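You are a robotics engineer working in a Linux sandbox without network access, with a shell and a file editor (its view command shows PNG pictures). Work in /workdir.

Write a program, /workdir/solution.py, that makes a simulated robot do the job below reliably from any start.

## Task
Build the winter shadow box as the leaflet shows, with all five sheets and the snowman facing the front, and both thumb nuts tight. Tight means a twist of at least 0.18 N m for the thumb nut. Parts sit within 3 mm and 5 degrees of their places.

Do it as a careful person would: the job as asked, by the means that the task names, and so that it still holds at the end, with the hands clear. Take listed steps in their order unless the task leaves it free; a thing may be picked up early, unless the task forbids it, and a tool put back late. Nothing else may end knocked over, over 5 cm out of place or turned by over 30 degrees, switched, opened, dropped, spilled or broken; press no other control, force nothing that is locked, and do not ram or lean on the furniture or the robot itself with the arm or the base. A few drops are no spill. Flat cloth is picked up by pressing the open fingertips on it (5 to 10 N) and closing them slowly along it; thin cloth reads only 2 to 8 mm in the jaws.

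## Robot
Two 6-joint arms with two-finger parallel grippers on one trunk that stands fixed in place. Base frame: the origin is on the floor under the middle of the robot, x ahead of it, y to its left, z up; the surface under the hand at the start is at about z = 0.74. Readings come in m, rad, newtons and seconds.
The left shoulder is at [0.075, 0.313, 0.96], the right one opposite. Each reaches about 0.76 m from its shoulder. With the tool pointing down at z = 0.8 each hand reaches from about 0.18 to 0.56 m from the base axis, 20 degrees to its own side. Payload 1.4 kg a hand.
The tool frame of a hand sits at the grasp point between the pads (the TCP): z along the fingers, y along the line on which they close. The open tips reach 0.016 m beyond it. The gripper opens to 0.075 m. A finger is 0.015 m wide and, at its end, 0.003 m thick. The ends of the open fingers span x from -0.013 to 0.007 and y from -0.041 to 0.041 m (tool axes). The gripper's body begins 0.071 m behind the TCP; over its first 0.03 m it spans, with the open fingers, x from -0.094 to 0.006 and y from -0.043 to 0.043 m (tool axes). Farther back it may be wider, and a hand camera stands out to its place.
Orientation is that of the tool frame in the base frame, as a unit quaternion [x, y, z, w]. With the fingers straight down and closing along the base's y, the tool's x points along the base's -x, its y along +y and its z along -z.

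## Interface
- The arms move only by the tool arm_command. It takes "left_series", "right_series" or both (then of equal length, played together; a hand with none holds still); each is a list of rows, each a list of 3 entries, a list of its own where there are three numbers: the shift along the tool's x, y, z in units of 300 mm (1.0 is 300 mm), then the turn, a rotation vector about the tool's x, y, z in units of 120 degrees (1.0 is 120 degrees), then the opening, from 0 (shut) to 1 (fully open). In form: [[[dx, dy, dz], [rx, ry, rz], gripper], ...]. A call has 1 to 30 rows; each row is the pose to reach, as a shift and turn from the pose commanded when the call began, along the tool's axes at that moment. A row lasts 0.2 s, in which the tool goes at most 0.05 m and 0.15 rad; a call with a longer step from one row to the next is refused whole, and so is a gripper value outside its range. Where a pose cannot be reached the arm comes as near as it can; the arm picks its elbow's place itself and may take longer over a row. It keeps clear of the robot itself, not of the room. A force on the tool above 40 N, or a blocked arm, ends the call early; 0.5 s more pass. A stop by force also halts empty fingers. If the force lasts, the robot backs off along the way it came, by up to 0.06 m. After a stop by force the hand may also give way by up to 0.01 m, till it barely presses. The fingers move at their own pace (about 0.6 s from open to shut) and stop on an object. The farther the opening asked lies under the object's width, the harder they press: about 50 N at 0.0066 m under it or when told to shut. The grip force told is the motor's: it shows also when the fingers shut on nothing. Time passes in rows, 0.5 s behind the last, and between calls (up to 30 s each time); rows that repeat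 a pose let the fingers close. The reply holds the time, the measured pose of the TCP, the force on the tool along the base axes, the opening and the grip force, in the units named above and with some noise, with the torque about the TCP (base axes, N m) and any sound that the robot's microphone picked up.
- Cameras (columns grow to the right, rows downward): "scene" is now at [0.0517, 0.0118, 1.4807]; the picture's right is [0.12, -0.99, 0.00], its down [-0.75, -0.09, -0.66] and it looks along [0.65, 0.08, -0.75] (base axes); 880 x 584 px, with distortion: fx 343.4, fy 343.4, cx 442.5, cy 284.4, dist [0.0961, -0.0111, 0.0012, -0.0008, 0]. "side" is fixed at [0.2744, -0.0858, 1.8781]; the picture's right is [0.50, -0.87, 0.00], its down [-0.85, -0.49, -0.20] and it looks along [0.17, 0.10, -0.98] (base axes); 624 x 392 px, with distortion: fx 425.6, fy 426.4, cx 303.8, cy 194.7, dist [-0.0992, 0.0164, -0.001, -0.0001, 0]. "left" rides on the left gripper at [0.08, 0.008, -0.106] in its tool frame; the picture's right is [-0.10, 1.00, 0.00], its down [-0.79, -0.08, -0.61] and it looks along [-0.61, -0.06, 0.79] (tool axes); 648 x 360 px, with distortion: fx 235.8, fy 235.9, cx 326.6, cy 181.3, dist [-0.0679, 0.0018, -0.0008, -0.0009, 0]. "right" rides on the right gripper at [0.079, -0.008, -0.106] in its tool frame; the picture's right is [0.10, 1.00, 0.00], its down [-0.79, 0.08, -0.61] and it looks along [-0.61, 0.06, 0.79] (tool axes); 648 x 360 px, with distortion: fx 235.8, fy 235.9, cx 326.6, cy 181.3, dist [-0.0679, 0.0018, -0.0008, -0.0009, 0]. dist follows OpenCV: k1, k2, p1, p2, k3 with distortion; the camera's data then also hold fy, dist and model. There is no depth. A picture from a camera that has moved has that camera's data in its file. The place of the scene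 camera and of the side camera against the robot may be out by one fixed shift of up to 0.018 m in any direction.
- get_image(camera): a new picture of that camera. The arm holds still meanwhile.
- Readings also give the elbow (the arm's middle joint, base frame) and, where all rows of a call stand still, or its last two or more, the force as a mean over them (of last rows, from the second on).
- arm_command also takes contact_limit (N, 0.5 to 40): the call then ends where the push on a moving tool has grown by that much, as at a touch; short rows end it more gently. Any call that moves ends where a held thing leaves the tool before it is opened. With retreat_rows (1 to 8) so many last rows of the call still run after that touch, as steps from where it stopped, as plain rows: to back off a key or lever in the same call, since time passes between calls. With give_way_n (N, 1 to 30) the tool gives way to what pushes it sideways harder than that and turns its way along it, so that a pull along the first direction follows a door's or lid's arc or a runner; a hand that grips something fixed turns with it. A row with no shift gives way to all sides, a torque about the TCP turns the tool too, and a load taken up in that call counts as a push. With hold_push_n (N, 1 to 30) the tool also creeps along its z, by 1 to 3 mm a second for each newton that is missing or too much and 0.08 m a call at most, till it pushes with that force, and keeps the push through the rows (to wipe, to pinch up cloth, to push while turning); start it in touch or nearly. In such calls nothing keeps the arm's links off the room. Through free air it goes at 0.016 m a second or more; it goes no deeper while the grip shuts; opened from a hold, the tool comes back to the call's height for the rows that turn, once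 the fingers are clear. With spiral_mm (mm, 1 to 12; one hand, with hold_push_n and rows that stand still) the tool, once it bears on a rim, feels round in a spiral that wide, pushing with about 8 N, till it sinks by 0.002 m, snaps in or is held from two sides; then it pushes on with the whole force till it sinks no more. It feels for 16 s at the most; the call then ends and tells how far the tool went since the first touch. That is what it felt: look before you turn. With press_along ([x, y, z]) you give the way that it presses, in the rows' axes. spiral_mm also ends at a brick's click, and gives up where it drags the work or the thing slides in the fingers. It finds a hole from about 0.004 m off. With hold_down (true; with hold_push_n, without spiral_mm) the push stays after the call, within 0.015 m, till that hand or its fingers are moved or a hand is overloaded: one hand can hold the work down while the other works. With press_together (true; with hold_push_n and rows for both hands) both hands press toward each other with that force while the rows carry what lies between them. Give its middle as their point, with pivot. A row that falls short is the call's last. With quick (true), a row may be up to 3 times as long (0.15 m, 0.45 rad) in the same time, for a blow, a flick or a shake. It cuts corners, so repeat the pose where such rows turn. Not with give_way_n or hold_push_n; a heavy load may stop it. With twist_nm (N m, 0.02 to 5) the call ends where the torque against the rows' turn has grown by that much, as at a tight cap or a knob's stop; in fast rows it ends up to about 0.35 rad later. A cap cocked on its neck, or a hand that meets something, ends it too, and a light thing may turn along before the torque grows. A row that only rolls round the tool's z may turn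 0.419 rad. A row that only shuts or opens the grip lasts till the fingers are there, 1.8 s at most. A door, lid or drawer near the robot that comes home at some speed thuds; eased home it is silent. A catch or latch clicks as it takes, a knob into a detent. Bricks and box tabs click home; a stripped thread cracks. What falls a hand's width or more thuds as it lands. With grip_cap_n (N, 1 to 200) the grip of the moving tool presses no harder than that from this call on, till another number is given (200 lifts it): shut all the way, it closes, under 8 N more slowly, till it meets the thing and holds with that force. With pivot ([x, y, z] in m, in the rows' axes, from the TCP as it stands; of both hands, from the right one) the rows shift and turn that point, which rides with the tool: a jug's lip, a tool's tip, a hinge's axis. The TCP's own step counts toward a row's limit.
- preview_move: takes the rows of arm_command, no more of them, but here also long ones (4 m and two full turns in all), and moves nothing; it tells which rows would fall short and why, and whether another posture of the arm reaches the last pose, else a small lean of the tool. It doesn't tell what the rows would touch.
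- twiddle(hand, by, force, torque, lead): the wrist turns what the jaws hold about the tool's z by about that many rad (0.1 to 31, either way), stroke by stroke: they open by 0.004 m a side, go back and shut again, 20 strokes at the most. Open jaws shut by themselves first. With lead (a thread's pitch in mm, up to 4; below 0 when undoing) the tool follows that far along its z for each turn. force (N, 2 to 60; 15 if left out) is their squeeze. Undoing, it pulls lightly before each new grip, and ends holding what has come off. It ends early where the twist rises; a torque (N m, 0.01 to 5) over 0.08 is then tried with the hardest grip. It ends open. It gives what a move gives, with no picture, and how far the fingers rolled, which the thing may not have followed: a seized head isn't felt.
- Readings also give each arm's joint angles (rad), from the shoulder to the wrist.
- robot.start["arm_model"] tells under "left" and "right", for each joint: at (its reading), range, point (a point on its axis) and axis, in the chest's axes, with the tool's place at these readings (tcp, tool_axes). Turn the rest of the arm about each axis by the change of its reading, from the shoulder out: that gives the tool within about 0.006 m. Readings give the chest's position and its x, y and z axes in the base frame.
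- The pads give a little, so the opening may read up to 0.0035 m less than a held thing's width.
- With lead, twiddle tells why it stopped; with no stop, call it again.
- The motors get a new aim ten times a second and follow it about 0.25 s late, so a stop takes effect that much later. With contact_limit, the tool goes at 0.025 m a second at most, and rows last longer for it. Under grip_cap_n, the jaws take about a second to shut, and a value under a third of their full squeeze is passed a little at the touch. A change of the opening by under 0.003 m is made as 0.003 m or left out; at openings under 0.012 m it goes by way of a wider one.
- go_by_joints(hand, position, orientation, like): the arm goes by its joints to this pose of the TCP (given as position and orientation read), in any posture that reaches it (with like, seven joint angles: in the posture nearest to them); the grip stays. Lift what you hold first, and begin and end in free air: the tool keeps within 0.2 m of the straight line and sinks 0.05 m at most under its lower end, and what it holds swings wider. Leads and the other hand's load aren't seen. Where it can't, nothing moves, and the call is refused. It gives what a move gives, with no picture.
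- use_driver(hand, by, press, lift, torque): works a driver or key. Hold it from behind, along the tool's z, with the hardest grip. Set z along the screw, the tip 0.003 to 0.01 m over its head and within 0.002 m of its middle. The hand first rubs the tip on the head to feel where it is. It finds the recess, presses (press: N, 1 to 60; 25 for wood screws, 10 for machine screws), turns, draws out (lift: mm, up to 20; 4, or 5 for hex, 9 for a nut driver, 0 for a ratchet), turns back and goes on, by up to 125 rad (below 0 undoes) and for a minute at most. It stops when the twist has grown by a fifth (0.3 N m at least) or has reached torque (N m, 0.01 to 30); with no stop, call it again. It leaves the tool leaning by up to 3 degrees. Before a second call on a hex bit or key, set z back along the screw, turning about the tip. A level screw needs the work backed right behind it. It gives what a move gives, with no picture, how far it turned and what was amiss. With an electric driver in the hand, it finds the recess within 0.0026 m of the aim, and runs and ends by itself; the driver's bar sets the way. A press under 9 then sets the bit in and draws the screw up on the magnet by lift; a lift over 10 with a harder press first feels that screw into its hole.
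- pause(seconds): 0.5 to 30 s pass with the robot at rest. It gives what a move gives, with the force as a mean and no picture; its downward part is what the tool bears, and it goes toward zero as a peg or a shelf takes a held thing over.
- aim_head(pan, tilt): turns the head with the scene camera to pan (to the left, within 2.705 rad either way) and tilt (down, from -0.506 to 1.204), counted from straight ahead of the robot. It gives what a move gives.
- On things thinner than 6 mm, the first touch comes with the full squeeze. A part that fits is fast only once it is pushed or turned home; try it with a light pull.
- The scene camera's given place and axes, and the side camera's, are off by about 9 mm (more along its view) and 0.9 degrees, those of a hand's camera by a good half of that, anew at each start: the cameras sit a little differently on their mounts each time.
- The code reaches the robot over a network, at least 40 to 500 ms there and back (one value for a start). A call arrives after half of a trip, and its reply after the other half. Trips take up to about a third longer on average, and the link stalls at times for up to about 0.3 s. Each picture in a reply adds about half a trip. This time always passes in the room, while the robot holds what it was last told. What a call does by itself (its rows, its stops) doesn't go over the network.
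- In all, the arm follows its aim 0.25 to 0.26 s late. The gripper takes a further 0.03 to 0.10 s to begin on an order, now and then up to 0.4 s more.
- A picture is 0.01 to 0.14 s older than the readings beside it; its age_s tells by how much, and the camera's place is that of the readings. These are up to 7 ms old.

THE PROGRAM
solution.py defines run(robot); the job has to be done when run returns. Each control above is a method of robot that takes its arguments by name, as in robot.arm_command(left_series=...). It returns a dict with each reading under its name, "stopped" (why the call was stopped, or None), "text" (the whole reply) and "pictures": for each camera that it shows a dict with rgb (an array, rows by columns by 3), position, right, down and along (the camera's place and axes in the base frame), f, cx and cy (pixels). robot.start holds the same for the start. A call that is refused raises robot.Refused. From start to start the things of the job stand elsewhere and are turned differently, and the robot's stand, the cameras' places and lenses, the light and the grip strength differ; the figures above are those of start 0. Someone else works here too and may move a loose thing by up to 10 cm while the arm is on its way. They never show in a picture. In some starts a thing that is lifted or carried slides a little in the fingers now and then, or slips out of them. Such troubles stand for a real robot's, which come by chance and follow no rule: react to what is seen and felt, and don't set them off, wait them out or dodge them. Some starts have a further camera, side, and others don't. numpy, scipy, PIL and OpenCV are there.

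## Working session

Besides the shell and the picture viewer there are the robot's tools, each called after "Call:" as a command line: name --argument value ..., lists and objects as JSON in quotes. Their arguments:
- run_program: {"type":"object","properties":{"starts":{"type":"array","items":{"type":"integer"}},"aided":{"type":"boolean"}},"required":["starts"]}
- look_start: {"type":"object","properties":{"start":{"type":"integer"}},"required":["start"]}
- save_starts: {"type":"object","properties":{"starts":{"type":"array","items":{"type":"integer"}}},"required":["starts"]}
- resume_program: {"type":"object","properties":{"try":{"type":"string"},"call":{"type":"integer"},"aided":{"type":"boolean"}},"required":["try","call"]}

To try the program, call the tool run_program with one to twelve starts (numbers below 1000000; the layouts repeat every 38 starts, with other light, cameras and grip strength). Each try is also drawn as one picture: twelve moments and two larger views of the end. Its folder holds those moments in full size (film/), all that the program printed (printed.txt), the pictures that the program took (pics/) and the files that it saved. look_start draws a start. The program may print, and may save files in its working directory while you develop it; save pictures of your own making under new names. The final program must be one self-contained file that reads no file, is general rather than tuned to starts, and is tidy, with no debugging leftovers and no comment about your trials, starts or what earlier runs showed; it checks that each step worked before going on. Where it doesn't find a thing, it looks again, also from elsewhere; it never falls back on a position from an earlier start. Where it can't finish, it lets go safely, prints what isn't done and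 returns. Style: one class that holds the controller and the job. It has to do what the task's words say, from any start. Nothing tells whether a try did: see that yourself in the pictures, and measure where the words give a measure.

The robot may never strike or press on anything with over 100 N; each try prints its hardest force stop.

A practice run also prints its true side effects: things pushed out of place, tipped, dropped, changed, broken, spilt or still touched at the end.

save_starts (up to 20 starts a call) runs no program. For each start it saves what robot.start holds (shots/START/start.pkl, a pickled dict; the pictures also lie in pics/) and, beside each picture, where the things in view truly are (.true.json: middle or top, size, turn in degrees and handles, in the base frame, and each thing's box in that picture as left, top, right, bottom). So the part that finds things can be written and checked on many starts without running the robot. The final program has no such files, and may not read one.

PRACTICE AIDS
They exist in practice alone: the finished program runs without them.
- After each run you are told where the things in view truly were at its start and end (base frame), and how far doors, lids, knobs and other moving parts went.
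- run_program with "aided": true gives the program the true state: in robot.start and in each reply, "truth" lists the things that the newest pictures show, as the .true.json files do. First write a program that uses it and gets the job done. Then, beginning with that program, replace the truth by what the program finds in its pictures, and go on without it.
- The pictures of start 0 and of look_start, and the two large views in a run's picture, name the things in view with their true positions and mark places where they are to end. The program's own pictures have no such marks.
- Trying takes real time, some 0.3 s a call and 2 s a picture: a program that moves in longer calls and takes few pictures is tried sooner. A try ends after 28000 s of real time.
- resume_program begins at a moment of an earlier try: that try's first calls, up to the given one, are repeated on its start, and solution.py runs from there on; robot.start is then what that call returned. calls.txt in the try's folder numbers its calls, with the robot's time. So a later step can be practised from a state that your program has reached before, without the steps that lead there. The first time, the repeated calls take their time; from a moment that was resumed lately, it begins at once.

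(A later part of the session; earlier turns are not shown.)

```bash
cd /workdir; for s in 23 10 12; do echo "#### $s"; grep -n "face\|sits snowman\|plan snowman\|===" runs/037_start$s/printed.txt | grep -v "=== \(night\|village\|fir wood\|snowdrift\)" | cut -c1-190; done
```

```text
#### 23
24:=== prepared call 36 clock 74.5 cpu 9
42:=== cleared call 60 clock 118.7 cpu 11
59:=== pulled call 100 clock 204.1 cpu 17
62:DBG face 0.2 181 180 0.45
63:DBG face turn -179.7 TRUE [-1.3  0.6 -0.5] yaw -172 vs -171.2 tilt 0 vs 0
64:DBG plan snowman 0.52 right 0.044 [-54.  40.  21.] yaw 60 pitch 25 yaw 52 pitch 25
80:DBG face 0.23 0 359 0.43
81:DBG face turn -1.1 TRUE [-1.5  0.  -0.5] yaw -180 vs 179.2 tilt 0 vs 0
82:DBG sits snowman [0.6 0.1 0. ] -0.8 TRUE [-1.5  0.  -0.5] yaw -180 vs 179.2 tilt 0 vs 0
84:=== snowman call 129 clock 257.0 cpu 20
106:=== fir call 160 clock 322.9 cpu 30
202:=== front arch call 286 clock 560.6 cpu 38
219:=== roof call 311 clock 606.1 cpu 39
264:=== first nut call 435 clock 906.0 cpu 44
309:=== second nut call 549 clock 1179.8 cpu 51
320:DBG face 0.13 79 0 0.26
321:DBG face turn 77.7 TRUE [-1.3 -0.4 -0.5] yaw 180 vs -103.2 tilt 0 vs 0
322:DBG sits snowman [0.7 0.6 0. ] 76.8 TRUE [-1.3 -0.4 -0.5] yaw 180 vs -103.2 tilt 0 vs 0
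325:DBG face 0.06 282 182 0.14
326:DBG plan snowman 1.83 left 0.044 [-96. 131.   9.] yaw 0 pitch 45 yaw -76 pitch 45
341:DBG face 0.06 283 284 0.04
342:DBG plan snowman 0.67 left 0.044 [-54.  40.  21.] yaw 0 pitch 45 yaw 1 pitch 45
358:DBG face 0.13 83 290 0.08
359:DBG face turn 83.3 TRUE [-1.9 -0.6 -0.5] yaw 113 vs -96.1 tilt 0 vs 0
360:DBG sits snowman [1.2 0.7 0. ] 83.9 TRUE [-1.9 -0.6 -0.5] yaw 113 vs -96.1 tilt 0 vs 0
363:DBG face 0.12 209 209 0.16
364:DBG face turn -150.6 TRUE [-1.3 -0.5 -0.5] yaw 113 vs 113.3 tilt 0 vs 0
365:DBG plan snowman 1.77 right 0.044 [-96. 131.   9.] yaw 0 pitch 45 yaw 67 pitch 45
375:DBG face 0.07 318 112 0.09
378:DBG face 0.0 163 111 0.12
386:DBG face 0.12 114 98 0.14
387:DBG face turn 113.1 TRUE [-1.3 -0.2 -0.5] yaw 113 vs 109.8 tilt 0 vs 0
388:DBG plan snowman 1.78 right 0.044 [-96. 131.   9.] yaw 0 pitch 45 yaw 71 pitch 45
398:DBG face 0.1 107 106 0.13
399:DBG face turn 106.5 TRUE [-1.3 -0.2 -0.5] yaw 113 vs 111.2 tilt 0 vs 0
400:DBG plan snowman 1.77 right 0.044 [-96. 131.   9.] yaw 0 pitch 45 yaw 70 pitch 45
410:DBG face 0.08 102 102 0.1
411:DBG face turn 102.0 TRUE [-1.6 -0.4 -0.5] yaw 113 vs 110.7 tilt 0 vs 0
412:DBG plan snowman 1.8 right 0.044 [-96. 131.   9.] yaw 0 pitch 45 yaw 70 pitch 45
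422:DBG face 0.07 111 99 0.15
425:DBG face 0.02 116 117 0.1
429:DBG face 0.08 109 112 0.16
432:DBG face 0.07 110 118 0.05
435:DBG face 0.07 112 68 0.08
471:=== end call 718 clock 1645.1 cpu 178
#### 10
23:=== prepared call 36 clock 73.1 cpu 10
42:=== cleared call 62 clock 119.3 cpu 11
60:=== pulled call 104 clock 199.5 cpu 17
63:DBG face 0.01 130 337 0.59
66:DBG face 0.02 0 275 0.02
69:DBG face 0.19 38 38 0.27
70:DBG face turn 37.6 TRUE [-4.5  2.6 -0.5] yaw 31 vs 29.1 tilt 0 vs 0
71:DBG plan snowman 0.71 left 0.044 [-54.  40.  21.] yaw -105 pitch 25 yaw 45 pitch 25
90:DBG face 0.14 1 2 0.28
91:DBG face turn 1.7 TRUE [-0.2  1.2 -0.5] yaw -178 vs -178.0 tilt 0 vs 1
92:DBG sits snowman [ 0.3 -1.   0. ] 2.0 TRUE [-0.2  1.2 -0.5] yaw -178 vs -178.0 tilt 0 vs 1
94:=== snowman call 146 clock 278.0 cpu 21
115:=== fir call 174 clock 335.5 cpu 32
235:=== front arch call 329 clock 582.2 cpu 41
252:=== roof call 355 clock 628.3 cpu 42
299:=== first nut call 482 clock 927.1 cpu 49
343:=== second nut call 609 clock 1225.9 cpu 57
360:DBG face 0.19 284 2 0.6
361:DBG face turn -75.7 TRUE [-0.8  0.6 -0.5] yaw -178 vs 106.3 tilt 0 vs 1
362:DBG sits snowman [0.9 0.6 0. ] -73.7 TRUE [-0.8  0.6 -0.5] yaw -178 vs 106.3 tilt 0 vs 1
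365:DBG face 0.1 77 77 0.29
366:DBG face turn 77.3 TRUE [-0.5  0.8 -0.5] yaw -178 vs -176.5 tilt 0 vs 1
367:DBG plan snowman 0.92 left 0.044 [-96. 131.   9.] yaw 0 pitch 45 yaw -7 pitch 44
381:DBG face 0.26 0 0 0.55
382:DBG face turn 0.1 TRUE [ 0.4  0.7 -0.5] yaw 179 vs -179.9 tilt 0 vs 0
383:DBG plan snowman 0.81 left 0.044 [-54.  40.  21.] yaw 0 pitch 45 yaw -4 pitch 45
400:DBG face 0.26 286 1 0.53
401:DBG face turn -71.5 TRUE [ 0.2  0.3 -0.5] yaw -180 vs 108.5 tilt 0 vs 0
402:DBG sits snowman [1.5 0.4 0. ] -71.5 TRUE [ 0.2  0.3 -0.5] yaw -180 vs 108.5 tilt 0 vs 0
405:DBG face 0.11 284 70 0.31
406:DBG face turn -77.3 TRUE [ 0.3  0.7 -0.5] yaw -180 vs 31.2 tilt 0 vs 0
429:=== end call 702 clock 1438.4 cpu 151
#### 12
23:=== prepared call 36 clock 70.3 cpu 9
26:DBG face 0.14 260 319 0.23
27:DBG face turn -99.8 TRUE [-2.4 -0.8 -0.5] yaw -102 vs -100.0 tilt 0 vs 0
28:DBG plan snowman 0.71 right 0.044 [ -66. -295.    9.] yaw 30 pitch 12 yaw -50 pitch 12
42:DBG face 0.22 356 357 0.5
43:DBG face turn -2.9 TRUE [-0.3  0.  -0.5] yaw 178 vs 177.1 tilt 0 vs 0
61:=== cleared call 81 clock 142.9 cpu 14
83:=== pulled call 129 clock 228.6 cpu 20
86:DBG face 0.25 173 173 0.44
87:DBG face turn 172.8 TRUE [-0.8  0.7 -0.5] yaw 178 vs 177.1 tilt 0 vs 0
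88:DBG plan snowman 0.46 right 0.044 [-54.  40.  21.] yaw 45 pitch 25 yaw 48 pitch 25
106:DBG face 0.12 358 358 0.18
107:DBG face turn -1.5 TRUE [-0.8  1.1 -0.5] yaw -179 vs 178.4 tilt 0 vs 0
108:DBG sits snowman [ 1.9 -1.1  0. ] -1.6 TRUE [-0.8  1.1 -0.5] yaw -179 vs 178.4 tilt 0 vs 0
110:=== snowman call 156 clock 277.2 cpu 25
131:=== fir call 186 clock 338.6 cpu 34
221:=== front arch call 292 clock 521.3 cpu 41
238:=== roof call 317 clock 563.1 cpu 42
284:=== first nut call 445 clock 856.0 cpu 47
337:=== second nut call 571 clock 1151.5 cpu 57
348:DBG face 0.11 79 3 0.36
349:DBG face turn 79.5 TRUE [-2.5 -0.4 -0.5] yaw -179 vs -102.1 tilt 0 vs 0
350:DBG sits snowman [1.5 0.4 0. ] 77.9 TRUE [-2.5 -0.4 -0.5] yaw -179 vs -102.1 tilt 0 vs 0
353:DBG face 0.13 282 184 0.15
354:DBG face turn -77.5 TRUE [-1.8  0.  -0.5] yaw -179 vs -179.6 tilt 0 vs 0
355:DBG plan snowman 0.87 left 0.044 [-54.  40.  21.] yaw -0 pitch 45 yaw -1 pitch 45
373:DBG face 0.17 359 358 0.34
374:DBG face turn -1.5 TRUE [-2.3 -0.9 -0.5] yaw -179 vs 179.1 tilt 0 vs 0
375:DBG sits snowman [1.3 0.9 0. ] -0.9 TRUE [-2.3 -0.9 -0.5] yaw -179 vs 179.1 tilt 0 vs 0
381:=== end call 644 clock 1310.8 cpu 67
```

```bash
cd /workdir; sed -n 363,384p runs/037_start23/printed.txt | cut -c1-200; echo; grep -n "refit front arch" -B6 -A3 runs/037_start30/printed.txt | cut -c1-200; echo; grep -n "failed" -B12 runs/037_start37/printed.txt | cut -c1-200 | head -40
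```

```text
DBG face 0.12 209 209 0.16
DBG face turn -150.6 TRUE [-1.3 -0.5 -0.5] yaw 113 vs 113.3 tilt 0 vs 0
DBG plan snowman 1.77 right 0.044 [-96. 131.   9.] yaw 0 pitch 45 yaw 67 pitch 45
[647 p114] DBG refit snowman 0.65 159 [-1.9 -1.   0.5] TRUE [ 0.5  0.5 -1. ] yaw 113 vs 113.3 tilt 0 vs 0
DBG approach [ 2.1 -0.3  0.2]
[649 p115] DBG refit snowman 0.52 173 [-4.7 -0.3  0.5] TRUE [ 4.2  0.9 -1. ] yaw 113 vs 113.3 tilt 0 vs 0
[650 p116] DBG sight scene 0.07 0.91 339 [-2.2 -1.9  7.9 -3.  -8.5 -6.6]
DBG find snowman scene []
[653 p117] DBG sight scene 0.07 0.93 633 [-1.5 -0.6  7.5 -3.1 -9.5 -4. ]
DBG find snowman scene [(0.91, 0.65, 1.0, False), (0.77, 0.46, 0.94, True)]
[656 p118] DBG sight right 0.0 0.76 261 [ 0.2  0.4 -0.3  4.5 -0.   2.9]
DBG refit snowman 0.78 130 [ 0.6  0.5 -0.4] TRUE [-1.9 -0.5 -0.1] yaw 113 vs 4.6 tilt 0 vs 0
DBG face 0.07 318 112 0.09
[659 p119] DBG sight right 0.0 0.81 258 [-0.3  0.3 -0.2 -0.6 -1.3  1.5]
DBG refit snowman 0.67 131 [ 0.   0.6 -0.8] TRUE [-1.7 -0.9  0.3] yaw 113 vs 4.6 tilt 0 vs 0
DBG face 0.0 163 111 0.12
[662 p120] DBG sight right 0.0 0.66 328 [-1.1  0.3 -1.9  4.7  3.4  1.1]
DBG sight right 0.03 0.69 392 [-0.6  0.4 -1.8  5.9 -1.3 -1.5]
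DBG refit snowman 0.58 123 [-0.8 -1.1 -0.9] TRUE [-0.6  0.7  0.4] yaw 113 vs 4.6 tilt 0 vs 0
[664 p121] DBG sight scene 0.07 0.88 312 [ -1.   -2.    7.4  -1.9 -10.8  -3.6]
DBG find snowman scene [(0.77, 0.71, 0.84, False), (0.78, 0.47, 1.01, True)]
[667 p122] DBG sight right 0.0 0.74 264 [ 0.8  0.2  0.4 -2.5 -1.4 -1.8]

210-[286 p72] DBG sight left 0.0 0.85 209 [ 0.2  0.   0.5 -0.1 -0.1 -0.3]
211-DBG refit snowdrift 1.0 29 [-0.4 -0.   0.3] TRUE [ 0.2 -0.  -0.3] yaw -180 vs -0.1 tilt 0 vs 0
212-DBG sits snowdrift [-0.4 -0.4  0. ] 0.0 TRUE [0.2 0.4 0. ] yaw -180 vs -0.1 tilt 0 vs 0
213-
214-=== snowdrift call 286 clock 614.5 cpu 45
215-DBG plan front arch 0.64 left 0.022 [-20.  -0.  21.] yaw -90 pitch 25 yaw -90 pitch 25
216:[289 p73] DBG refit front arch 0.49 68 [-0.3  0.3  0.2] TRUE [-2.5 -0.3 -0.2] yaw -180 vs -0.1 tilt 5 vs 0
217-[290 p74] DBG sight scene 0.07 0.96 580 [  5.2  -1.5 -10.   -7.9  -1.2  -7.3]
218-Traceback (most recent call last):
219-  File "solution.py", line 1586, in fetch

226-DBG approach [ 0.3 -0.4 -0.1]
227-[306 p74] DBG refit first nut 0.95 61 [ 0.9  0.7 -0.9] TRUE [-3.8 -0.7  0.4] yaw 18 vs 4.5 tilt 0 vs 0
228-DBG approach [1.5 0.7 0.3]
229-DBG at grasp [ 1.6 -0.3 -0.1  0.4  0.8 -3.9]
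230-DBG gripped 0.0243 [ 1.4 -0.5 -0.1  2.6 -0.1 -6.6]
231-[309 p75] DBG held first nut resting 1.0 33 [ 1.1 -0.   0.   1.5  6.5 -0.1] TRUE [-3.8 -1.2 -0.4] yaw 18 vs 4.5 tilt 0 vs 0
232-[313 p76] DBG sight right 0.0 0.8 127 [-2.9  0.6  2.7 -7.4 21.8  6.2]
233-DBG held first nut  0.97 34 [ 0.  -0.  -0.  -1.5 -0.7 -0.1] TRUE [-0.5 -2.1 -0.4] yaw 53 vs 39.9 tilt 1 vs 0
234-DBG hover [-1.1  0.6  2.  -0.5  9.2  0.7]
235-DBG lowered [-1.   0.4 -0.3  0.4 -4.2  1.1]
236-[316 p77] DBG sight right 0.0 0.76 136 [ -2.7  -1.4   1.8  -8.7  10.2 -10.9]
237-DBG held first nut resting 0.97 33 [ -0.2   0.3  -0.   -1.  -14.4   0.4] TRUE [ 0.7 -1.3 -0.5] yaw 54 vs 40.1 tilt 1 vs 1
238:build failed: the right hand does not reach [0.4 0.1 0.9]
```

```bash
cd /workdir; for r in runs/035_start25 runs/037_start*; do echo "$r finds-after-pull: $(sed -n '/=== pulled/,/=== second nut/p' $r/printed.txt | grep -c 'DBG find')  plans: $(grep 'DBG plan' $r/printed.txt | awk '{print $3}' | tr '\n' ' ')"; done; ls runs/037_start9; grep -n "DBG held" runs/037_start*/printed.txt | awk -F'DBG held' '{print $2}' | grep -o '\[[^]]*\]' | awk 'NR%2==1' | tr -d '[]' | awk '{m=sqrt($1*$1+$2*$2+$3*$3); if (m>2.5 || $5>60 || $5<-60) print}' | head -30
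```

```text
runs/035_start25 finds-after-pull: 0  plans: snowman snowman fir fir snowman fir night village fir snowdrift front roof first first second 
runs/037_start10 finds-after-pull: 0  plans: fir snowman fir night night village fir fir snowdrift front roof first second snowman snowman 
runs/037_start12 finds-after-pull: 0  plans: snowman fir snowman fir night village fir snowdrift front roof first second snowman 
runs/037_start17 finds-after-pull: 1  plans: snowman snowman fir night village fir snowdrift front roof first first second 
runs/037_start2 finds-after-pull: 0  plans: snowman snowman fir night night village fir snowdrift front roof first second 
runs/037_start23 finds-after-pull: 0  plans: fir snowman fir night village fir snowdrift front roof first second snowman snowman snowman snowman snowman snowman 
runs/037_start30 finds-after-pull: 0  plans: snowman snowman snowman fir night village fir snowdrift front 
runs/037_start34 finds-after-pull: 0  plans: snowman snowman snowman fir fir fir night village fir snowdrift front roof first second 
runs/037_start37 finds-after-pull: 0  plans: snowman snowman fir night village fir snowdrift front roof first 
runs/037_start7 finds-after-pull: 10  plans: 
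runs/037_start9 finds-after-pull: 0  plans: fir fir snowman fir night village fir snowdrift front roof first second 
calls.txt
film
film.png
pics
printed.txt
rec.pkl
solution.py
state_120.pkl
state_151.pkl
state_183.pkl
state_209.pkl
state_231.pkl
state_252.pkl
state_272.pkl
state_297.pkl
state_322.pkl
state_34.pkl
state_509.pkl
state_620.pkl
state_663.pkl
state_79.pkl
 2.7 -0.3 -0.1 -3.9 68.7  0.1
-2.3  0.5  2.6  2.1  0.5 -0.1
-2.5  0.1  2.5  2.4  1.2  2.1
  2.6  -0.2   0.1   1.5 -15.3  -0.1
   1.9    0.     0.4   -7.4 -208.8   -0.6
 -0.1  -0.1   1.   -0.9 203.3  -0.2
 0.3  0.2  1.2 10.7 86.3 -1.1
  -0.1    0.8    1.    19.7 -117.    -1.5
-2.   0.6  1.4 -3.3 -6.1  3. 
-1.8  0.5  2.6  2.3 -2.   4. 
-5.9 -0.1  0.4 -3.2 61.   0.3
 -0.    0.2   1.3  -1.2 -84.6  -1.4
-2.7  1.2  1.7  0.5 22.7 -0.7
 -0.9   0.2  -2.8  -6.2 -15.7  -4.6
-1.9  0.2  1.7 -3.  -1.9  0.1
-1.8  0.3  2.   0.   3.1 -5.4
-2.3  1.1  2.6  9.4  2.1 -1.3
-1.9  0.   3.5  0.7 -6.1  3.9
-1.3  1.2  2.   4.4 -2.8 -2. 
 -2.7   0.4   0.9 -10.    6.5  -5.6
  1.6  -0.3   0.1 -10.6 -69.4  -0.5
 0.6  0.3  0.   3.2 78.7 -0.1
  0.1  -0.3   1.   -7.5 -76.1  -0.4
 -0.1  -0.2   1.  -10.  -80.4  -0.5
 -0.9   0.3   0.2   0.3 111.1  -4.9
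  0.   -0.2   2.6   9.3 -92.3   2.5
-1.7  1.   1.9  4.9  2.7  3.8
-1.4  0.7  3.5 -4.9 32.2 -0.1
  4.7   0.2   0.3   1.8 -49.9  -8. 
 0.5 -0.2  2.9  8.5 37.5  3.3
```

```bash
cd /workdir; grep -A7 -m1 "plan night" runs/037_start10/printed.txt | cut -c1-170; echo; grep -A4 -m1 "plan night" runs/037_start2/printed.txt | cut -c1-170; echo; grep -A4 -m1 "plan first" runs/037_start17/printed.txt | cut -c1-170; echo; sed -n '/=== pulled/,/=== second nut/p' runs/037_start17/printed.txt | grep -B6 -A3 "DBG find" | cut -c1-170
```

```text
DBG plan night sky 0.41 left 0.022 [60. -0. 21.] yaw -89 pitch 25 yaw -90 pitch 25
[178 p45] DBG refit night sky 0.99 68 [ 0.2 -2.4  0. ] TRUE [ 2.8  3.  -0. ] yaw -180 vs -0.1 tilt 0 vs 0
DBG approach [-0.4  0.1  0.8]
[180 p46] DBG refit night sky 0.9 68 [0.  0.9 0.7] TRUE [ 2.6  2.1 -0.7] yaw -180 vs 0.0 tilt 0 vs 0
DBG approach [ 0.  -0.1  1.1]
DBG at grasp [0.5 0.  1.  3.  0.5 4.9]
DBG gripped 0.0032 [0.8 0.2 1.4 0.2 0.8 1.1]
[186 p47] DBG sight left 0.0 0.86 214 [ 0.5 -1.6  1.  -0.8 -3.6 -1. ]

DBG plan night sky 0.32 left 0.022 [60. -0. 21.] yaw -90 pitch 25 yaw -90 pitch 25
[169 p45] DBG refit night sky 0.88 68 [-0.  -2.  -0.4] TRUE [1.7 3.  0.4] yaw -180 vs 0.1 tilt 0 vs 0
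DBG approach [0.2 0.9 0.7]
[171 p46] DBG refit night sky 0.85 68 [-0.2  1.2  1.2] TRUE [ 1.7  1.3 -1.2] yaw -180 vs 0.0 tilt 0 vs 1
DBG approach [ 0.2 -0.2  0.3]

DBG plan first nut 0.63 right 0.044 [ 20.   78.3 131. ] yaw 0 pitch 15 yaw 40 pitch 15
[303 p72] DBG refit first nut 0.92 61 [ 0.4 -0.6 -0.7] TRUE [-1.1  0.4  0.2] yaw 1 vs 0.1 tilt 0 vs 0
DBG approach [2.  0.8 1.5]
[305 p73] DBG refit first nut 0.93 61 [ 0.5  0.3 -0. ] TRUE [-1.1  0.1 -0.5] yaw 1 vs 0.1 tilt 0 vs 0
DBG approach [1.5 0.4 0.5]

DBG approach [1.5 0.4 0.5]
DBG at grasp [ 1.5 -0.3  0.1  2.6  7.5  2. ]
DBG gripped 0.0243 [ 1.3 -0.4  0.3  2.3  5.1  2.2]
[308 p74] DBG held first nut resting 1.0 34 [ 0.5  0.2 -0.  -0.8  5.6  0.2] TRUE [-1.5 -0.1 -0.5] yaw 1 vs 0.2 tilt 0 vs 0
DBG stop stopped in row 7 (right hand): the held thing left the tool; the commanded pose is now the measured one []
[312 p75] DBG sight scene 0.07 0.89 664 [  9.4  -7.3  -5.4 -12.2  -8.7  -1.6]
DBG find first nut scene [(0.8, 0.95, 1.0, False)]
[315 p76] DBG sight right 0.0 0.88 286 [ 1.1  0.4  0.6  4.1 -5.7  0.4]
DBG refit first nut 1.0 60 [1.  0.2 0.2] TRUE [-0.5  0.6 -0.8] yaw 7 vs 8.0 tilt 0 vs 0
DBG plan first nut 0.63 right 0.044 [ 20.   78.3 131. ] yaw 15 pitch 15 yaw 47 pitch 15
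```

```bash
cd /workdir; sed -n '/plan night/,/=== night/p' runs/037_start10/printed.txt | cut -c1-170 | tail -n +8 | head -24; echo; grep -h "DBG stop" runs/03[4-7]*/printed.txt | grep -v "out of reach\|twist\|torque" | cut -c1-150 | sort | uniq -c
```

```text
[186 p47] DBG sight left 0.0 0.86 214 [ 0.5 -1.6  1.  -0.8 -3.6 -1. ]
[187 p48] DBG sight scene 0.07 0.91 593 [16.4  3.5 17.5  7.  -8.8 -4.5]
DBG held night sky  0.91 103 [-2.3  0.5  2.6  2.1  0.5 -0.1] TRUE [-0.  -0.7 -3.2] yaw -180 vs 0.2 tilt 1 vs 0
DBG hover [  0.1   0.1 104.3   1.2   5.4   2.6]
DBG lowered [-0.   1.  79.5  4.7  0.6  0.9]
DBG lowered [ 0.1 -0.4  1.1 -2.  -0.6 -0.2]
[199 p49] DBG sight left 0.0 0.89 272 [ 0.5 -0.   0.4  0.5 -3.5  3.2]
DBG refit night sky 1.0 24 [ 0.1  0.  -0.1] TRUE [-0.3 -0.   0.1] yaw -180 vs 0.0 tilt 0 vs 0
DBG plan night sky 0.33 left 0.022 [60.  0. 21.] yaw -89 pitch 25 yaw -90 pitch 25
[202 p50] DBG refit night sky 1.0 35 [ 0.3  0.  -0.2] TRUE [-0.3 -0.   0.2] yaw -180 vs -0.0 tilt 0 vs 0
DBG approach [-0.  -0.1 -1.8]
[204 p51] DBG refit night sky 0.91 33 [-0.5 -0.  -0.3] TRUE [ 0.3 -0.2  0.3] yaw -180 vs -0.1 tilt 0 vs 0
DBG approach [-0.8 -1.6 -0.6]
DBG at grasp [ 1.2  0.7 -1.2 -5.5 -1.8 -1.3]
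DBG gripped 0.0032 [ 1.   1.  -1.  -6.8 -2.  -1.1]
[210 p52] DBG sight left 0.0 0.9 208 [ 0.7 -1.2  1.  -1.8 -2.3 -2.6]
[211 p53] DBG sight scene 0.07 0.9 592 [16.5  3.7 17.4  7.  -8.2 -5.6]
DBG held night sky  0.9 105 [1.  1.  1.4 1.8 6.2 0.6] TRUE [ 0.1 -0.9 -1.8] yaw -180 vs 0.0 tilt 0 vs 1
DBG hover [ -0.4  -0.3 104.8  -6.    2.   -1.2]
DBG lowered [-0.6  1.7 81.9  9.7  0.5  1.1]
DBG lowered [-0.1  1.1  0.2  5.1  0.8  1.4]
[221 p54] DBG sight left 0.0 0.89 270 [ 0.   0.3  0.1  0.4 -1.9  2.3]
DBG refit night sky 1.0 28 [ 0.1  0.  -0.2] TRUE [-0.1 -0.   0.2] yaw -180 vs -0.0 tilt 0 vs 0
DBG sits night sky [0.1 0.3 0. ] 0.0 TRUE [-0.2 -0.3  0. ] yaw -180 vs -0.0 tilt 0 vs 0

      1 DBG stop stopped in row 11 (left hand): the held thing left the tool; the commanded pose is now the measured one []
      1 DBG stop stopped in row 12 (left hand): the force on the tool passed its limit at 40 N (the readings are from after the stop); the commanded pose is n
      1 DBG stop stopped in row 12 (left hand): the held thing left the tool; the commanded pose is now the measured one []
      1 DBG stop stopped in row 2 (right hand): the force on the tool passed its limit at 40 N (the readings are from after the stop); the commanded pose is n
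      1 DBG stop stopped in row 22 (right hand): the held thing left the tool; the commanded pose is now the measured one []
      1 DBG stop stopped in row 3 (left hand): the arm was blocked (hand on something outside); the commanded pose is now the measured one []
      1 DBG stop stopped in row 3 (right hand): the force on the tool passed its limit at 42 N (the readings are from after the stop); the commanded pose is n
      1 DBG stop stopped in row 5 (right hand): the force on the tool passed its limit at 41 N (the readings are from after the stop); the commanded pose is n
      2 DBG stop stopped in row 5 (right hand): the force on the tool passed its limit at 42 N (the readings are from after the stop); the commanded pose is n
      1 DBG stop stopped in row 5 (right hand): the force on the tool passed its limit at 43 N (the readings are from after the stop); the commanded pose is n
      1 DBG stop stopped in row 6 (right hand): the force on the tool passed its limit at 47 N (the readings are from after the stop); the commanded pose is n
      1 DBG stop stopped in row 6 (right hand): the force on the tool passed its limit at 48 N (the readings are from after the stop); the commanded pose is n
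      1 DBG stop stopped in row 6 (right hand): the held thing left the tool; the commanded pose is now the measured one []
      1 DBG stop stopped in row 7 (right hand): the force on the tool passed its limit at 51 N (the readings are from after the stop); the commanded pose is n
      1 DBG stop stopped in row 7 (right hand): the force on the tool passed its limit at 52 N (the readings are from after the stop); the commanded pose is n
      1 DBG stop stopped in row 7 (right hand): the force on the tool passed its limit at 54 N (the readings are from after the stop); the commanded pose is n
      1 DBG stop stopped in row 7 (right hand): the held thing left the tool; the commanded pose is now the measured one []
      1 DBG stop stopped in row 8 (left hand): the held thing left the tool; the commanded pose is now the measured one []
      1 DBG stop stopped in row 8 (right hand): the force on the tool passed its limit at 52 N (the readings are from after the stop); the commanded pose is n
```

```bash
cd /workdir; for f in $(grep -l "held thing left" runs/03[4-7]*/printed.txt); do echo "## $f"; grep -B3 -A5 "held thing left" $f | cut -c1-150; done | head -70; grep -c "passed its limit" runs/03[4-7]*/printed.txt | grep -v ":0"
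```

```text
## runs/035_start2/printed.txt
  File "solution.py", line 1410, in travel
    raise Blocked(f"the {hand} hand finds no free way to {goal[:3, 3].round(3)}")
<run_path>.Blocked: the left hand finds no free way to [0.2 0.4 1. ]
DBG stop stopped in row 12 (left hand): the held thing left the tool; the commanded pose is now the measured one []
DBG stop stopped in row 12 (left hand): the force on the tool passed its limit at 40 N (the readings are from after the stop); the commanded pose is n
DBG stop stopped in row 3 (left hand): the arm was blocked (hand on something outside); the commanded pose is now the measured one []
DBG haul 4 [[-28.3, 57.1, -52.1], [1.8, -11.4, -6.2]] [[-7.6, 9.9, -0.5], [2.1, -2.6, -0.5]]
DBG haul 8 [[2.5, -29.8, -2.5], [-5.8, 15.9, -6.2]] [[7.2, 0.4, -0.5], [2.1, -2.2, -0.5]]
DBG haul 12 [[-1.5, 5.0, -1.9], [5.9, 6.0, -5.9]] [[5.2, -2.8, -0.5], [1.4, 1.1, -0.5]]
## runs/035_start23/printed.txt
  File "solution.py", line 1410, in travel
    raise Blocked(f"the {hand} hand finds no free way to {goal[:3, 3].round(3)}")
<run_path>.Blocked: the left hand finds no free way to [0.2 0.4 1. ]
DBG stop stopped in row 11 (left hand): the held thing left the tool; the commanded pose is now the measured one []
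DBG stop stopped in row 6 (right hand): the held thing left the tool; the commanded pose is now the measured one []
DBG haul 4 [[-2.8, 2.3, -3.9], [-0.7, 1.2, -1.2]] [[3.7, 0.2, -0.5], [3.8, 0.0, -0.5]]
DBG haul 8 [[-7.0, 0.6, -8.2], [11.5, 3.0, -1.3]] [[1.2, 1.3, -0.5], [5.1, 0.4, -0.5]]
DBG haul 12 [[15.3, -2.2, -6.8], [5.8, 1.4, -1.9]] [[0.9, 1.0, -0.5], [5.2, 1.0, -0.5]]
DBG haul 12 [[14.7, -2.8, -6.9], [5.4, 1.5, -2.2]] [[2.1, 0.8, -0.5], [5.6, 1.0, -0.5]]
DBG haul 12 [[12.2, -2.9, -7.5], [3.2, 0.9, -2.7]] [[3.3, 0.7, -0.5], [6.0, 1.1, -0.5]]
## runs/035_start34/printed.txt
  File "solution.py", line 1410, in travel
    raise Blocked(f"the {hand} hand finds no free way to {goal[:3, 3].round(3)}")
<run_path>.Blocked: the left hand finds no free way to [0.2 0.4 1. ]
DBG stop stopped in row 8 (left hand): the held thing left the tool; the commanded pose is now the measured one []
DBG stop stopped in row 3 (right hand): the force on the tool passed its limit at 42 N (the readings are from after the stop); the commanded pose is n
DBG stop stopped in row 8 (right hand): the force on the tool passed its limit at 50 N (the readings are from after the stop); the commanded pose is n
DBG haul 4 [[-19.3, 4.7, -6.4], [-16.8, -45.2, -49.7]] [[9.0, -0.7, -0.5], [-9.3, -13.3, -0.5]]
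DBG stop stopped in row 8 (right hand): the force on the tool passed its limit at 52 N (the readings are from after the stop); the commanded pose is n
DBG stop stopped in row 7 (right hand): the force on the tool passed its limit at 52 N (the readings are from after the stop); the commanded pose is n
--
DBG haul 16 [[2.5, -6.6, -15.7], [-9.2, 17.6, -53.0]] [[4.4, -1.9, -0.5], [3.3, -7.5, -0.5]]
[167 p22] DBG sight left 0.15 0.31 410 [  34.4   33.7   25.2   73.9 -128.6  105.7]
[169 p23] DBG sight left 0.15 0.32 482 [-47.   22.3 -25.9  70.4 164.7  11.2]
DBG stop stopped in row 22 (right hand): the held thing left the tool; the commanded pose is now the measured one []
[175 p24] DBG sight right 0.15 0.34 723 [  2.6  41.8  17.8 100.9 -48.6 108.1]
[177 p25] DBG sight right 0.15 0.29 451 [  7.1  30.9  26.7 125.5  -4.8 -22.4]
DBG pushed [0. 0. 0. 0. 0. 0.]
Not done: snowman, fir, night sky, village, fir wood, snowdrift, front arch, roof, first nut, second nut

## runs/037_start17/printed.txt
DBG at grasp [ 1.5 -0.3  0.1  2.6  7.5  2. ]
DBG gripped 0.0243 [ 1.3 -0.4  0.3  2.3  5.1  2.2]
[308 p74] DBG held first nut resting 1.0 34 [ 0.5  0.2 -0.  -0.8  5.6  0.2] TRUE [-1.5 -0.1 -0.5] yaw 1 vs 0.2 tilt 0 vs 0
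DBG stop stopped in row 7 (right hand): the held thing left the tool; the commanded pose is now the measured one []
[312 p75] DBG sight scene 0.07 0.89 664 [  9.4  -7.3  -5.4 -12.2  -8.7  -1.6]
DBG find first nut scene [(0.8, 0.95, 1.0, False)]
[315 p76] DBG sight right 0.0 0.88 286 [ 1.1  0.4  0.6  4.1 -5.7  0.4]
DBG refit first nut 1.0 60 [1.  0.2 0.2] TRUE [-0.5  0.6 -0.8] yaw 7 vs 8.0 tilt 0 vs 0
DBG plan first nut 0.63 right 0.044 [ 20.   78.3 131. ] yaw 15 pitch 15 yaw 47 pitch 15
runs/035_start2/printed.txt:1
runs/035_start34/printed.txt:13
```

```bash
cd /workdir; for f in runs/037_start{2,17,37,30,34}/printed.txt runs/035_start25/printed.txt; do echo "## $f"; grep "DBG plan \(snowman\|fir [0-9]\|first\|night\)\|DBG find.*[0-9]" $f | tail -n +6 | cut -c1-110; done; grep -h "DBG refit" runs/037*/printed.txt runs/035_start25/printed.txt| grep -v "snowman 0.[45]" | python3 -c "
import sys,re
for l in sys.stdin:
    m=re.search(r'refit ([a-z ]+) ([\d.]+) (\d+) \[([^]]*)\]',l)
    v=[float(x) for x in m.group(4).split()]
    if max(map(abs,v))>5 or float(m.group(2))<0.66 or int(m.group(3))<30: print(l.strip()[:130])
" | head -40
```

```text
## runs/037_start2/printed.txt
DBG find roof scene [(1.0, 0.94, 0.77, False)]
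DBG find snowman scene [(0.63, 0.7, 1.0, False)]
DBG find fir scene [(0.66, 0.82, 1.0, False), (0.43, 0.56, 0.91, True)]
DBG find first nut scene [(0.91, 0.98, 1.0, False)]
DBG find second nut scene [(0.9, 0.98, 1.0, False)]
DBG plan snowman 0.59 left 0.044 [-54.  40.  21.] yaw -30 pitch 12 yaw -128 pitch 12
DBG plan snowman 0.66 right 0.044 [-54.  40.  21.] yaw 45 pitch 25 yaw 49 pitch 25
DBG plan fir 0.37 right 0.046 [-54. -45.  21.] yaw 15 pitch 0 yaw 87 pitch -0
DBG plan night sky 0.32 left 0.022 [60. -0. 21.] yaw -90 pitch 25 yaw -90 pitch 25
DBG plan night sky 0.27 left 0.022 [60.  0. 21.] yaw -90 pitch 25 yaw -90 pitch 25
DBG plan first nut 0.67 right 0.044 [ 20.   78.3 131. ] yaw 30 pitch 15 yaw 50 pitch 15
## runs/037_start17/printed.txt
DBG plan snowman 1.29 right 0.044 [ -96.  -295.    12.8] yaw -4 pitch 39 yaw -95 pitch -38
DBG find roof scene [(0.97, 0.88, 0.77, False)]
DBG find snowman scene [(0.57, 0.63, 1.0, False), (0.43, 0.58, 1.0, True)]
DBG find fir scene [(0.65, 0.81, 1.0, False), (0.54, 0.52, 0.94, True)]
DBG find first nut scene [(0.79, 0.97, 1.0, False)]
DBG find second nut scene [(0.79, 0.95, 1.0, False)]
DBG plan snowman 0.58 right 0.044 [-54.  40.  21.] yaw 60 pitch 35 yaw 54 pitch 35
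DBG plan fir 0.45 right 0.046 [-54. -45.  21.] yaw -30 pitch 0 yaw 90 pitch -0
DBG plan night sky 0.36 right 0.022 [60.  0. 21.] yaw 90 pitch 35 yaw 90 pitch 35
DBG plan first nut 0.63 right 0.044 [ 20.   78.3 131. ] yaw 0 pitch 15 yaw 40 pitch 15
DBG find first nut scene [(0.8, 0.95, 1.0, False)]
DBG plan first nut 0.63 right 0.044 [ 20.   78.3 131. ] yaw 15 pitch 15 yaw 47 pitch 15
## runs/037_start37/printed.txt
DBG plan snowman 1.5 right 0.044 [ -96.  -160.    11.8] yaw 1 pitch 44 yaw 120 pitch -38
DBG find roof scene [(0.99, 0.92, 0.77, False), (0.49, 0.43, 0.3, False)]
DBG find snowman scene [(0.49, 0.74, 1.0, False), (0.42, 0.62, 1.0, False), (0.4, 0.6, 1.0, False)]
DBG find fir scene [(0.64, 0.79, 1.0, False), (0.42, 0.64, 0.87, True)]
DBG find first nut scene [(0.82, 0.97, 1.0, False)]
DBG find second nut scene [(0.83, 0.93, 1.0, False)]
DBG plan snowman 0.7 right 0.044 [-54.  40.  21.] yaw 120 pitch 35 yaw 31 pitch 35
DBG plan fir 0.39 right 0.046 [-54. -45.  21.] yaw 15 pitch 0 yaw 95 pitch -0
DBG plan night sky 0.44 left 0.022 [60. -0. 21.] yaw -91 pitch 35 yaw -90 pitch 35
DBG plan first nut 0.69 right 0.044 [ 20.   78.3 131. ] yaw 15 pitch 15 yaw 51 pitch 15
## runs/037_start30/printed.txt
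DBG plan snowman 0.15 right 0.044 [ -70.6 -339.7   23.8] yaw 2 pitch -15 yaw -30 pitch -15
DBG plan snowman 1.06 right 0.044 [ -66.  -340.    11.7] yaw -30 pitch 44 yaw -80 pitch -38
DBG find roof scene [(1.0, 0.98, 0.77, False), (0.55, 0.49, 0.38, False)]
DBG find snowman scene [(0.63, 0.78, 1.0, False), (0.44, 0.49, 0.56, True)]
DBG find fir scene [(0.65, 0.81, 1.0, False), (0.53, 0.7, 0.5, False)]
DBG find first nut scene [(0.87, 1.0, 1.0, False)]
DBG find second nut scene [(0.89, 0.97, 1.0, False)]
DBG plan snowman 0.57 right 0.044 [-54.  40.  21.] yaw -75 pitch 25 yaw 50 pitch 25
DBG plan fir 0.37 right 0.046 [-54. -45.  21.] yaw 15 pitch 0 yaw 87 pitch 0
DBG plan night sky 0.41 left 0.022 [60.  0. 21.] yaw -90 pitch 25 yaw -90 pitch 25
## runs/037_start34/printed.txt
DBG plan snowman 1.54 right 0.044 [ -96.  -325.    11.7] yaw 2 pitch 44 yaw 112 pitch -38
DBG find roof scene [(0.99, 0.89, 0.77, False), (0.51, 0.43, 0.32, False)]
DBG find snowman scene [(0.67, 0.81, 1.0, False), (0.47, 0.54, 1.0, True), (0.43, 0.52, 1.0, True)]
DBG find fir scene [(0.62, 0.93, 1.0, True), (0.47, 0.49, 1.0, False)]
DBG find first nut scene [(0.89, 0.98, 1.0, False)]
DBG find second nut scene [(0.88, 0.97, 1.0, False)]
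DBG plan snowman 0.14 right 0.044 [ -96. -325.    9.] yaw -45 pitch 12 yaw -3 pitch 12
DBG plan snowman 0.56 right 0.044 [-54.  40.  21.] yaw 45 pitch 25 yaw 43 pitch 25
DBG plan fir 0.23 right 0.046 [ -25.2 -355.2   27.2] yaw 93 pitch -15 yaw -31 pitch -15
DBG plan fir 1.37 right 0.046 [ -96.  -340.    14.1] yaw -30 pitch 39 yaw -20 pitch -38
DBG plan fir 0.38 right 0.046 [-54. -45.  21.] yaw -30 pitch 0 yaw 90 pitch -0
DBG plan night sky 0.33 left 0.022 [60.  0. 21.] yaw -89 pitch 25 yaw -90 pitch 25
DBG plan first nut 0.7 right 0.044 [ 20.   78.3 131. ] yaw 30 pitch 15 yaw 38 pitch 15
## runs/035_start25/printed.txt
DBG plan snowman 0.56 right 0.044 [ -70.4 -354.5   23.8] yaw 92 pitch 0 yaw -30 pitch 0
DBG plan snowman 1.72 right 0.044 [ -66.  -340.    11.9] yaw -30 pitch 44 yaw -111 pitch -38
DBG plan fir 0.15 right 0.046 [ -10.  -279.8   27.2] yaw -2 pitch 0 yaw -30 pitch 0
DBG plan fir 1.62 right 0.046 [ -36.  -265.    13.1] yaw -30 pitch 44 yaw 120 pitch -38
DBG find roof scene [(0.98, 0.93, 0.77, False), (0.5, 0.36, 0.34, False)]
DBG find snowman scene [(0.66, 0.73, 1.0, False), (0.47, 0.54, 1.0, True)]
DBG find fir scene [(0.64, 0.79, 1.0, False)]
DBG find first nut scene [(0.84, 0.97, 1.0, False)]
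DBG find second nut scene [(0.86, 0.98, 1.0, False)]
DBG plan snowman 0.69 right 0.044 [-54.  40.  21.] yaw 75 pitch 35 yaw 18 pitch 35
DBG plan fir 0.35 right 0.046 [-54. -45.  21.] yaw -0 pitch 0 yaw 88 pitch -0
DBG plan night sky 0.37 left 0.022 [60.  0. 21.] yaw -91 pitch 25 yaw -90 pitch 25
DBG plan first nut 1.08 right 0.044 [  24. -190.    9.] yaw -75 pitch 0 yaw 25 pitch 0
DBG plan first nut 0.92 right 0.044 [ 20.   78.3 131. ] yaw 30 pitch 28 yaw 51 pitch 28
DBG refit night sky 1.0 24 [ 0.1  0.  -0.1] TRUE [-0.3 -0.   0.1] yaw -180 vs 0.0 tilt 0 vs 0
DBG refit night sky 1.0 28 [ 0.1  0.  -0.2] TRUE [-0.1 -0.   0.2] yaw -180 vs -0.0 tilt 0 vs 0
DBG refit village 0.92 25 [0.  0.  0.1] TRUE [-0.1 -0.7 -0.1] yaw -180 vs 0.0 tilt 0 vs 0
DBG refit fir wood 0.92 24 [ 0.5  0.  -0.2] TRUE [-0.4 -0.3  0.2] yaw -180 vs 0.2 tilt 0 vs 0
[274 p66] DBG refit fir wood 0.96 28 [-0.5 -0.  -0.1] TRUE [ 0.1 -0.5  0.1] yaw -180 vs 0.1 tilt 0 vs 0
DBG refit fir wood 0.92 25 [ 0.7  0.  -0.1] TRUE [-0.6 -0.3  0.1] yaw -180 vs 0.1 tilt 0 vs 0
DBG refit snowdrift 1.0 25 [-0.5 -0.   0.2] TRUE [ 0.1 -0.  -0.2] yaw -180 vs -0.1 tilt 0 vs 0
DBG refit front arch 0.92 26 [ 0.1  0.  -0.1] TRUE [-0.2 -0.7  0.1] yaw -180 vs -0.1 tilt 0 vs 0
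[661 p113] DBG refit snowman 0.65 170 [-0.6  0.6  0.4] TRUE [-0.4  0.2 -0.9] yaw -178 vs -176.5 tilt 0 vs 1
DBG refit fir 0.81 137 [10.4  0.3  1.5] TRUE [-0.5 -0.5 -1.3] yaw -51 vs -5.1 tilt 101 vs 101
DBG refit night sky 1.0 27 [-0.  -0.  -0.2] TRUE [-0.1  0.   0.2] yaw -180 vs 0.1 tilt 0 vs 0
DBG refit village 0.9 29 [-0.5  0.   0.3] TRUE [ 1.  -0.  -0.3] yaw -180 vs -0.0 tilt 0 vs 1
DBG refit fir wood 0.93 28 [ 0.2 -0.   0. ] TRUE [ 0.7  0.  -0. ] yaw -180 vs 0.1 tilt 0 vs 0
DBG refit front arch 0.93 29 [ 0.5 -0.  -0.1] TRUE [0.6 0.  0.1] yaw -180 vs 0.0 tilt 0 vs 0
[618 p108] DBG refit snowman 0.65 176 [-1.4  0.5  0.8] TRUE [-1.4 -0.5 -1.3] yaw -179 vs -179.6 tilt 0 vs 0
DBG refit snowman 0.79 155 [ 2.6  0.4 -6.5] TRUE [-2.7 -0.9 -0.2] yaw -179 vs -179.4 tilt 0 vs 0
DBG refit night sky 0.96 28 [-0.  -0.  -0.3] TRUE [0.1 0.  0.3] yaw -180 vs -0.1 tilt 0 vs 0
DBG refit village 1.0 29 [0.5 0.  0.1] TRUE [-0.2 -0.  -0.1] yaw -180 vs 0.1 tilt 0 vs 0
DBG refit snowdrift 0.96 27 [-0.1  0.   0.1] TRUE [ 1.  -0.  -0.1] yaw -180 vs -0.1 tilt 0 vs 0
DBG refit front arch 0.86 28 [0.3 0.  0.1] TRUE [ 0.7 -0.  -0.1] yaw -180 vs -0.1 tilt 0 vs 0
DBG refit night sky 1.0 22 [ 0.3 -0.  -0.1] TRUE [0.4 1.  0.1] yaw -180 vs -0.1 tilt 0 vs 0
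DBG refit night sky 0.97 29 [-0.3  0.  -0.2] TRUE [ 0.3 -0.   0.2] yaw -180 vs -0.1 tilt 0 vs 0
DBG refit village 0.93 29 [-0.2  0.   0.3] TRUE [-0.1  0.  -0.3] yaw -180 vs 0.1 tilt 0 vs 0
[238 p60] DBG refit fir wood 0.62 68 [-0.7  0.9  0.6] TRUE [ 3.2  0.1 -0.6] yaw -180 vs -0.1 tilt 0 vs 1
[240 p61] DBG refit fir wood 0.65 68 [-0.3  0.3  0.7] TRUE [ 3.5  0.4 -0.7] yaw -180 vs -0.1 tilt 0 vs 0
DBG refit fir wood 0.9 29 [-0.2 -0.  -0.2] TRUE [0.3 0.  0.2] yaw -180 vs 0.1 tilt 0 vs 0
DBG refit snowdrift 0.96 27 [-0.  0.  0.] TRUE [-0.2 -0.  -0. ] yaw -180 vs -0.0 tilt 0 vs 0
DBG refit front arch 0.89 28 [ 0.5 -0.   0. ] TRUE [-0.4 -0.  -0. ] yaw -180 vs -0.2 tilt 0 vs 0
[164 p43] DBG refit night sky 0.62 66 [-0.5 -2.1  2.8] TRUE [ 1.6  3.1 -2.8] yaw -180 vs 0.3 tilt 0 vs 0
DBG refit night sky 1.0 28 [-0.1 -0.  -0.3] TRUE [-0.7 -1.   0.3] yaw -180 vs 0.1 tilt 0 vs 0
DBG refit fir wood 1.0 28 [-0.1 -0.  -0.1] TRUE [-0.8 -1.   0.1] yaw -180 vs -0.0 tilt 0 vs 0
[596 p103] DBG refit snowman 0.6 169 [-0.8 -0.3  0.8] TRUE [-1.  -0.4 -1.3] yaw 180 vs -103.2 tilt 0 vs 0
[647 p114] DBG refit snowman 0.65 159 [-1.9 -1.   0.5] TRUE [ 0.5  0.5 -1. ] yaw 113 vs 113.3 tilt 0 vs 0
[682 p128] DBG refit snowman 0.65 162 [-2.5 -0.5  1. ] TRUE [ 1.2  0.3 -1.5] yaw 113 vs 111.2 tilt 0 vs 0
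DBG refit night sky 0.96 28 [0.1 0.  0. ] TRUE [-0.2  1.  -0. ] yaw -180 vs -0.1 tilt 0 vs 0
DBG refit village 0.9 29 [0.3 0.  0.2] TRUE [-0.4 -0.  -0.2] yaw -180 vs -0.2 tilt 0 vs 0
DBG refit fir wood 0.97 29 [-0.1 -0.   0. ] TRUE [-0.9  0.  -0. ] yaw -180 vs 0.0 tilt 0 vs 0
DBG refit snowdrift 1.0 29 [-0.4 -0.   0.3] TRUE [ 0.2 -0.  -0.3] yaw -180 vs -0.1 tilt 0 vs 0
[289 p73] DBG refit front arch 0.49 68 [-0.3  0.3  0.2] TRUE [-2.5 -0.3 -0.2] yaw -180 vs -0.1 tilt 5 vs 0
DBG refit fir wood 1.0 27 [-0.3 -0.   0. ] TRUE [-0.7  0.  -0. ] yaw -180 vs 0.0 tilt 0 vs 0
```

```bash
cd /workdir; cp -r src /tmp/src_bak4; cat > t58.py <<'E'
from lib import *
import re,sys
out=[]
for run in ['035_start25']+[r[5:] for r in sorted(glob.glob('runs/037_start*'))]:
    txt=open(f'runs/{run}/printed.txt').read()
    ks=[int(re.findall(r' p(\d+)\]',txt[:m.start()])[-1]) for m in re.finditer(r'DBG face \d',txt)]
    for k in ks:
        b,v=from_pic(run,k); import io,contextlib
        with contextlib.redirect_stdout(io.StringIO()):
            b.sight_box(v); ok=b.refit('snowman',v)
        t=[t for t in b.robot.truth if 'snowman' in t['name']]
        if not ok or not t or lies(b.where('snowman')): continue
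        T=b.where('snowman'); T=pose(T[:3,3],rz((t[0]['yaw']-90)*DEG)); c=project(v,apply(T,[(0,0,.03)]))[0]
        v.rgb=v.rgb; del v.soft
        out.append((run,k,v,T,'front arch' in b.done))
pickle.dump(out,open('faces.pkl','wb')); print(len(out))
E
time python3 t58.py
```

```text
66
real	0m25.394s
user	0m23.554s
sys	0m1.003s
```

```bash
cd /workdir; cat > t59.py <<'E'
from lib import *
D=pickle.load(open('faces.pkl','rb')); ims=[]
for run,k,v,T,arch in D:
    c=project(v,apply(T,[(0,0,.03)]))[0]; s=.04*v.focus[0]/np.linalg.norm(v.pose[:3,3]-T[:3,3])
    M=np.array([[-60/s,0,55+c[0]*60/s],[0,-60/s,60+c[1]*60/s]]); im=cv2.warpAffine(v.rgb,M,(110,120),flags=cv2.INTER_CUBIC)
    im=np.clip(im*(200/np.percentile(im,97)),0,255).astype(np.uint8)
    eye=apply(inv(T),v.pose[:3,3]); cv2.putText(im,'%d:%.0f'%(len(ims),math.atan2(eye[1],eye[0])/DEG),(1,10),0,.38,(0,0,255),1); ims.append(im)
ims+=[ims[0]*0]*(-len(ims)%11)
save('a',np.vstack([np.hstack(ims[i:i+11]) for i in range(0,len(ims),11)]))
E
python3 t59.py
```

```text
(no output)
```

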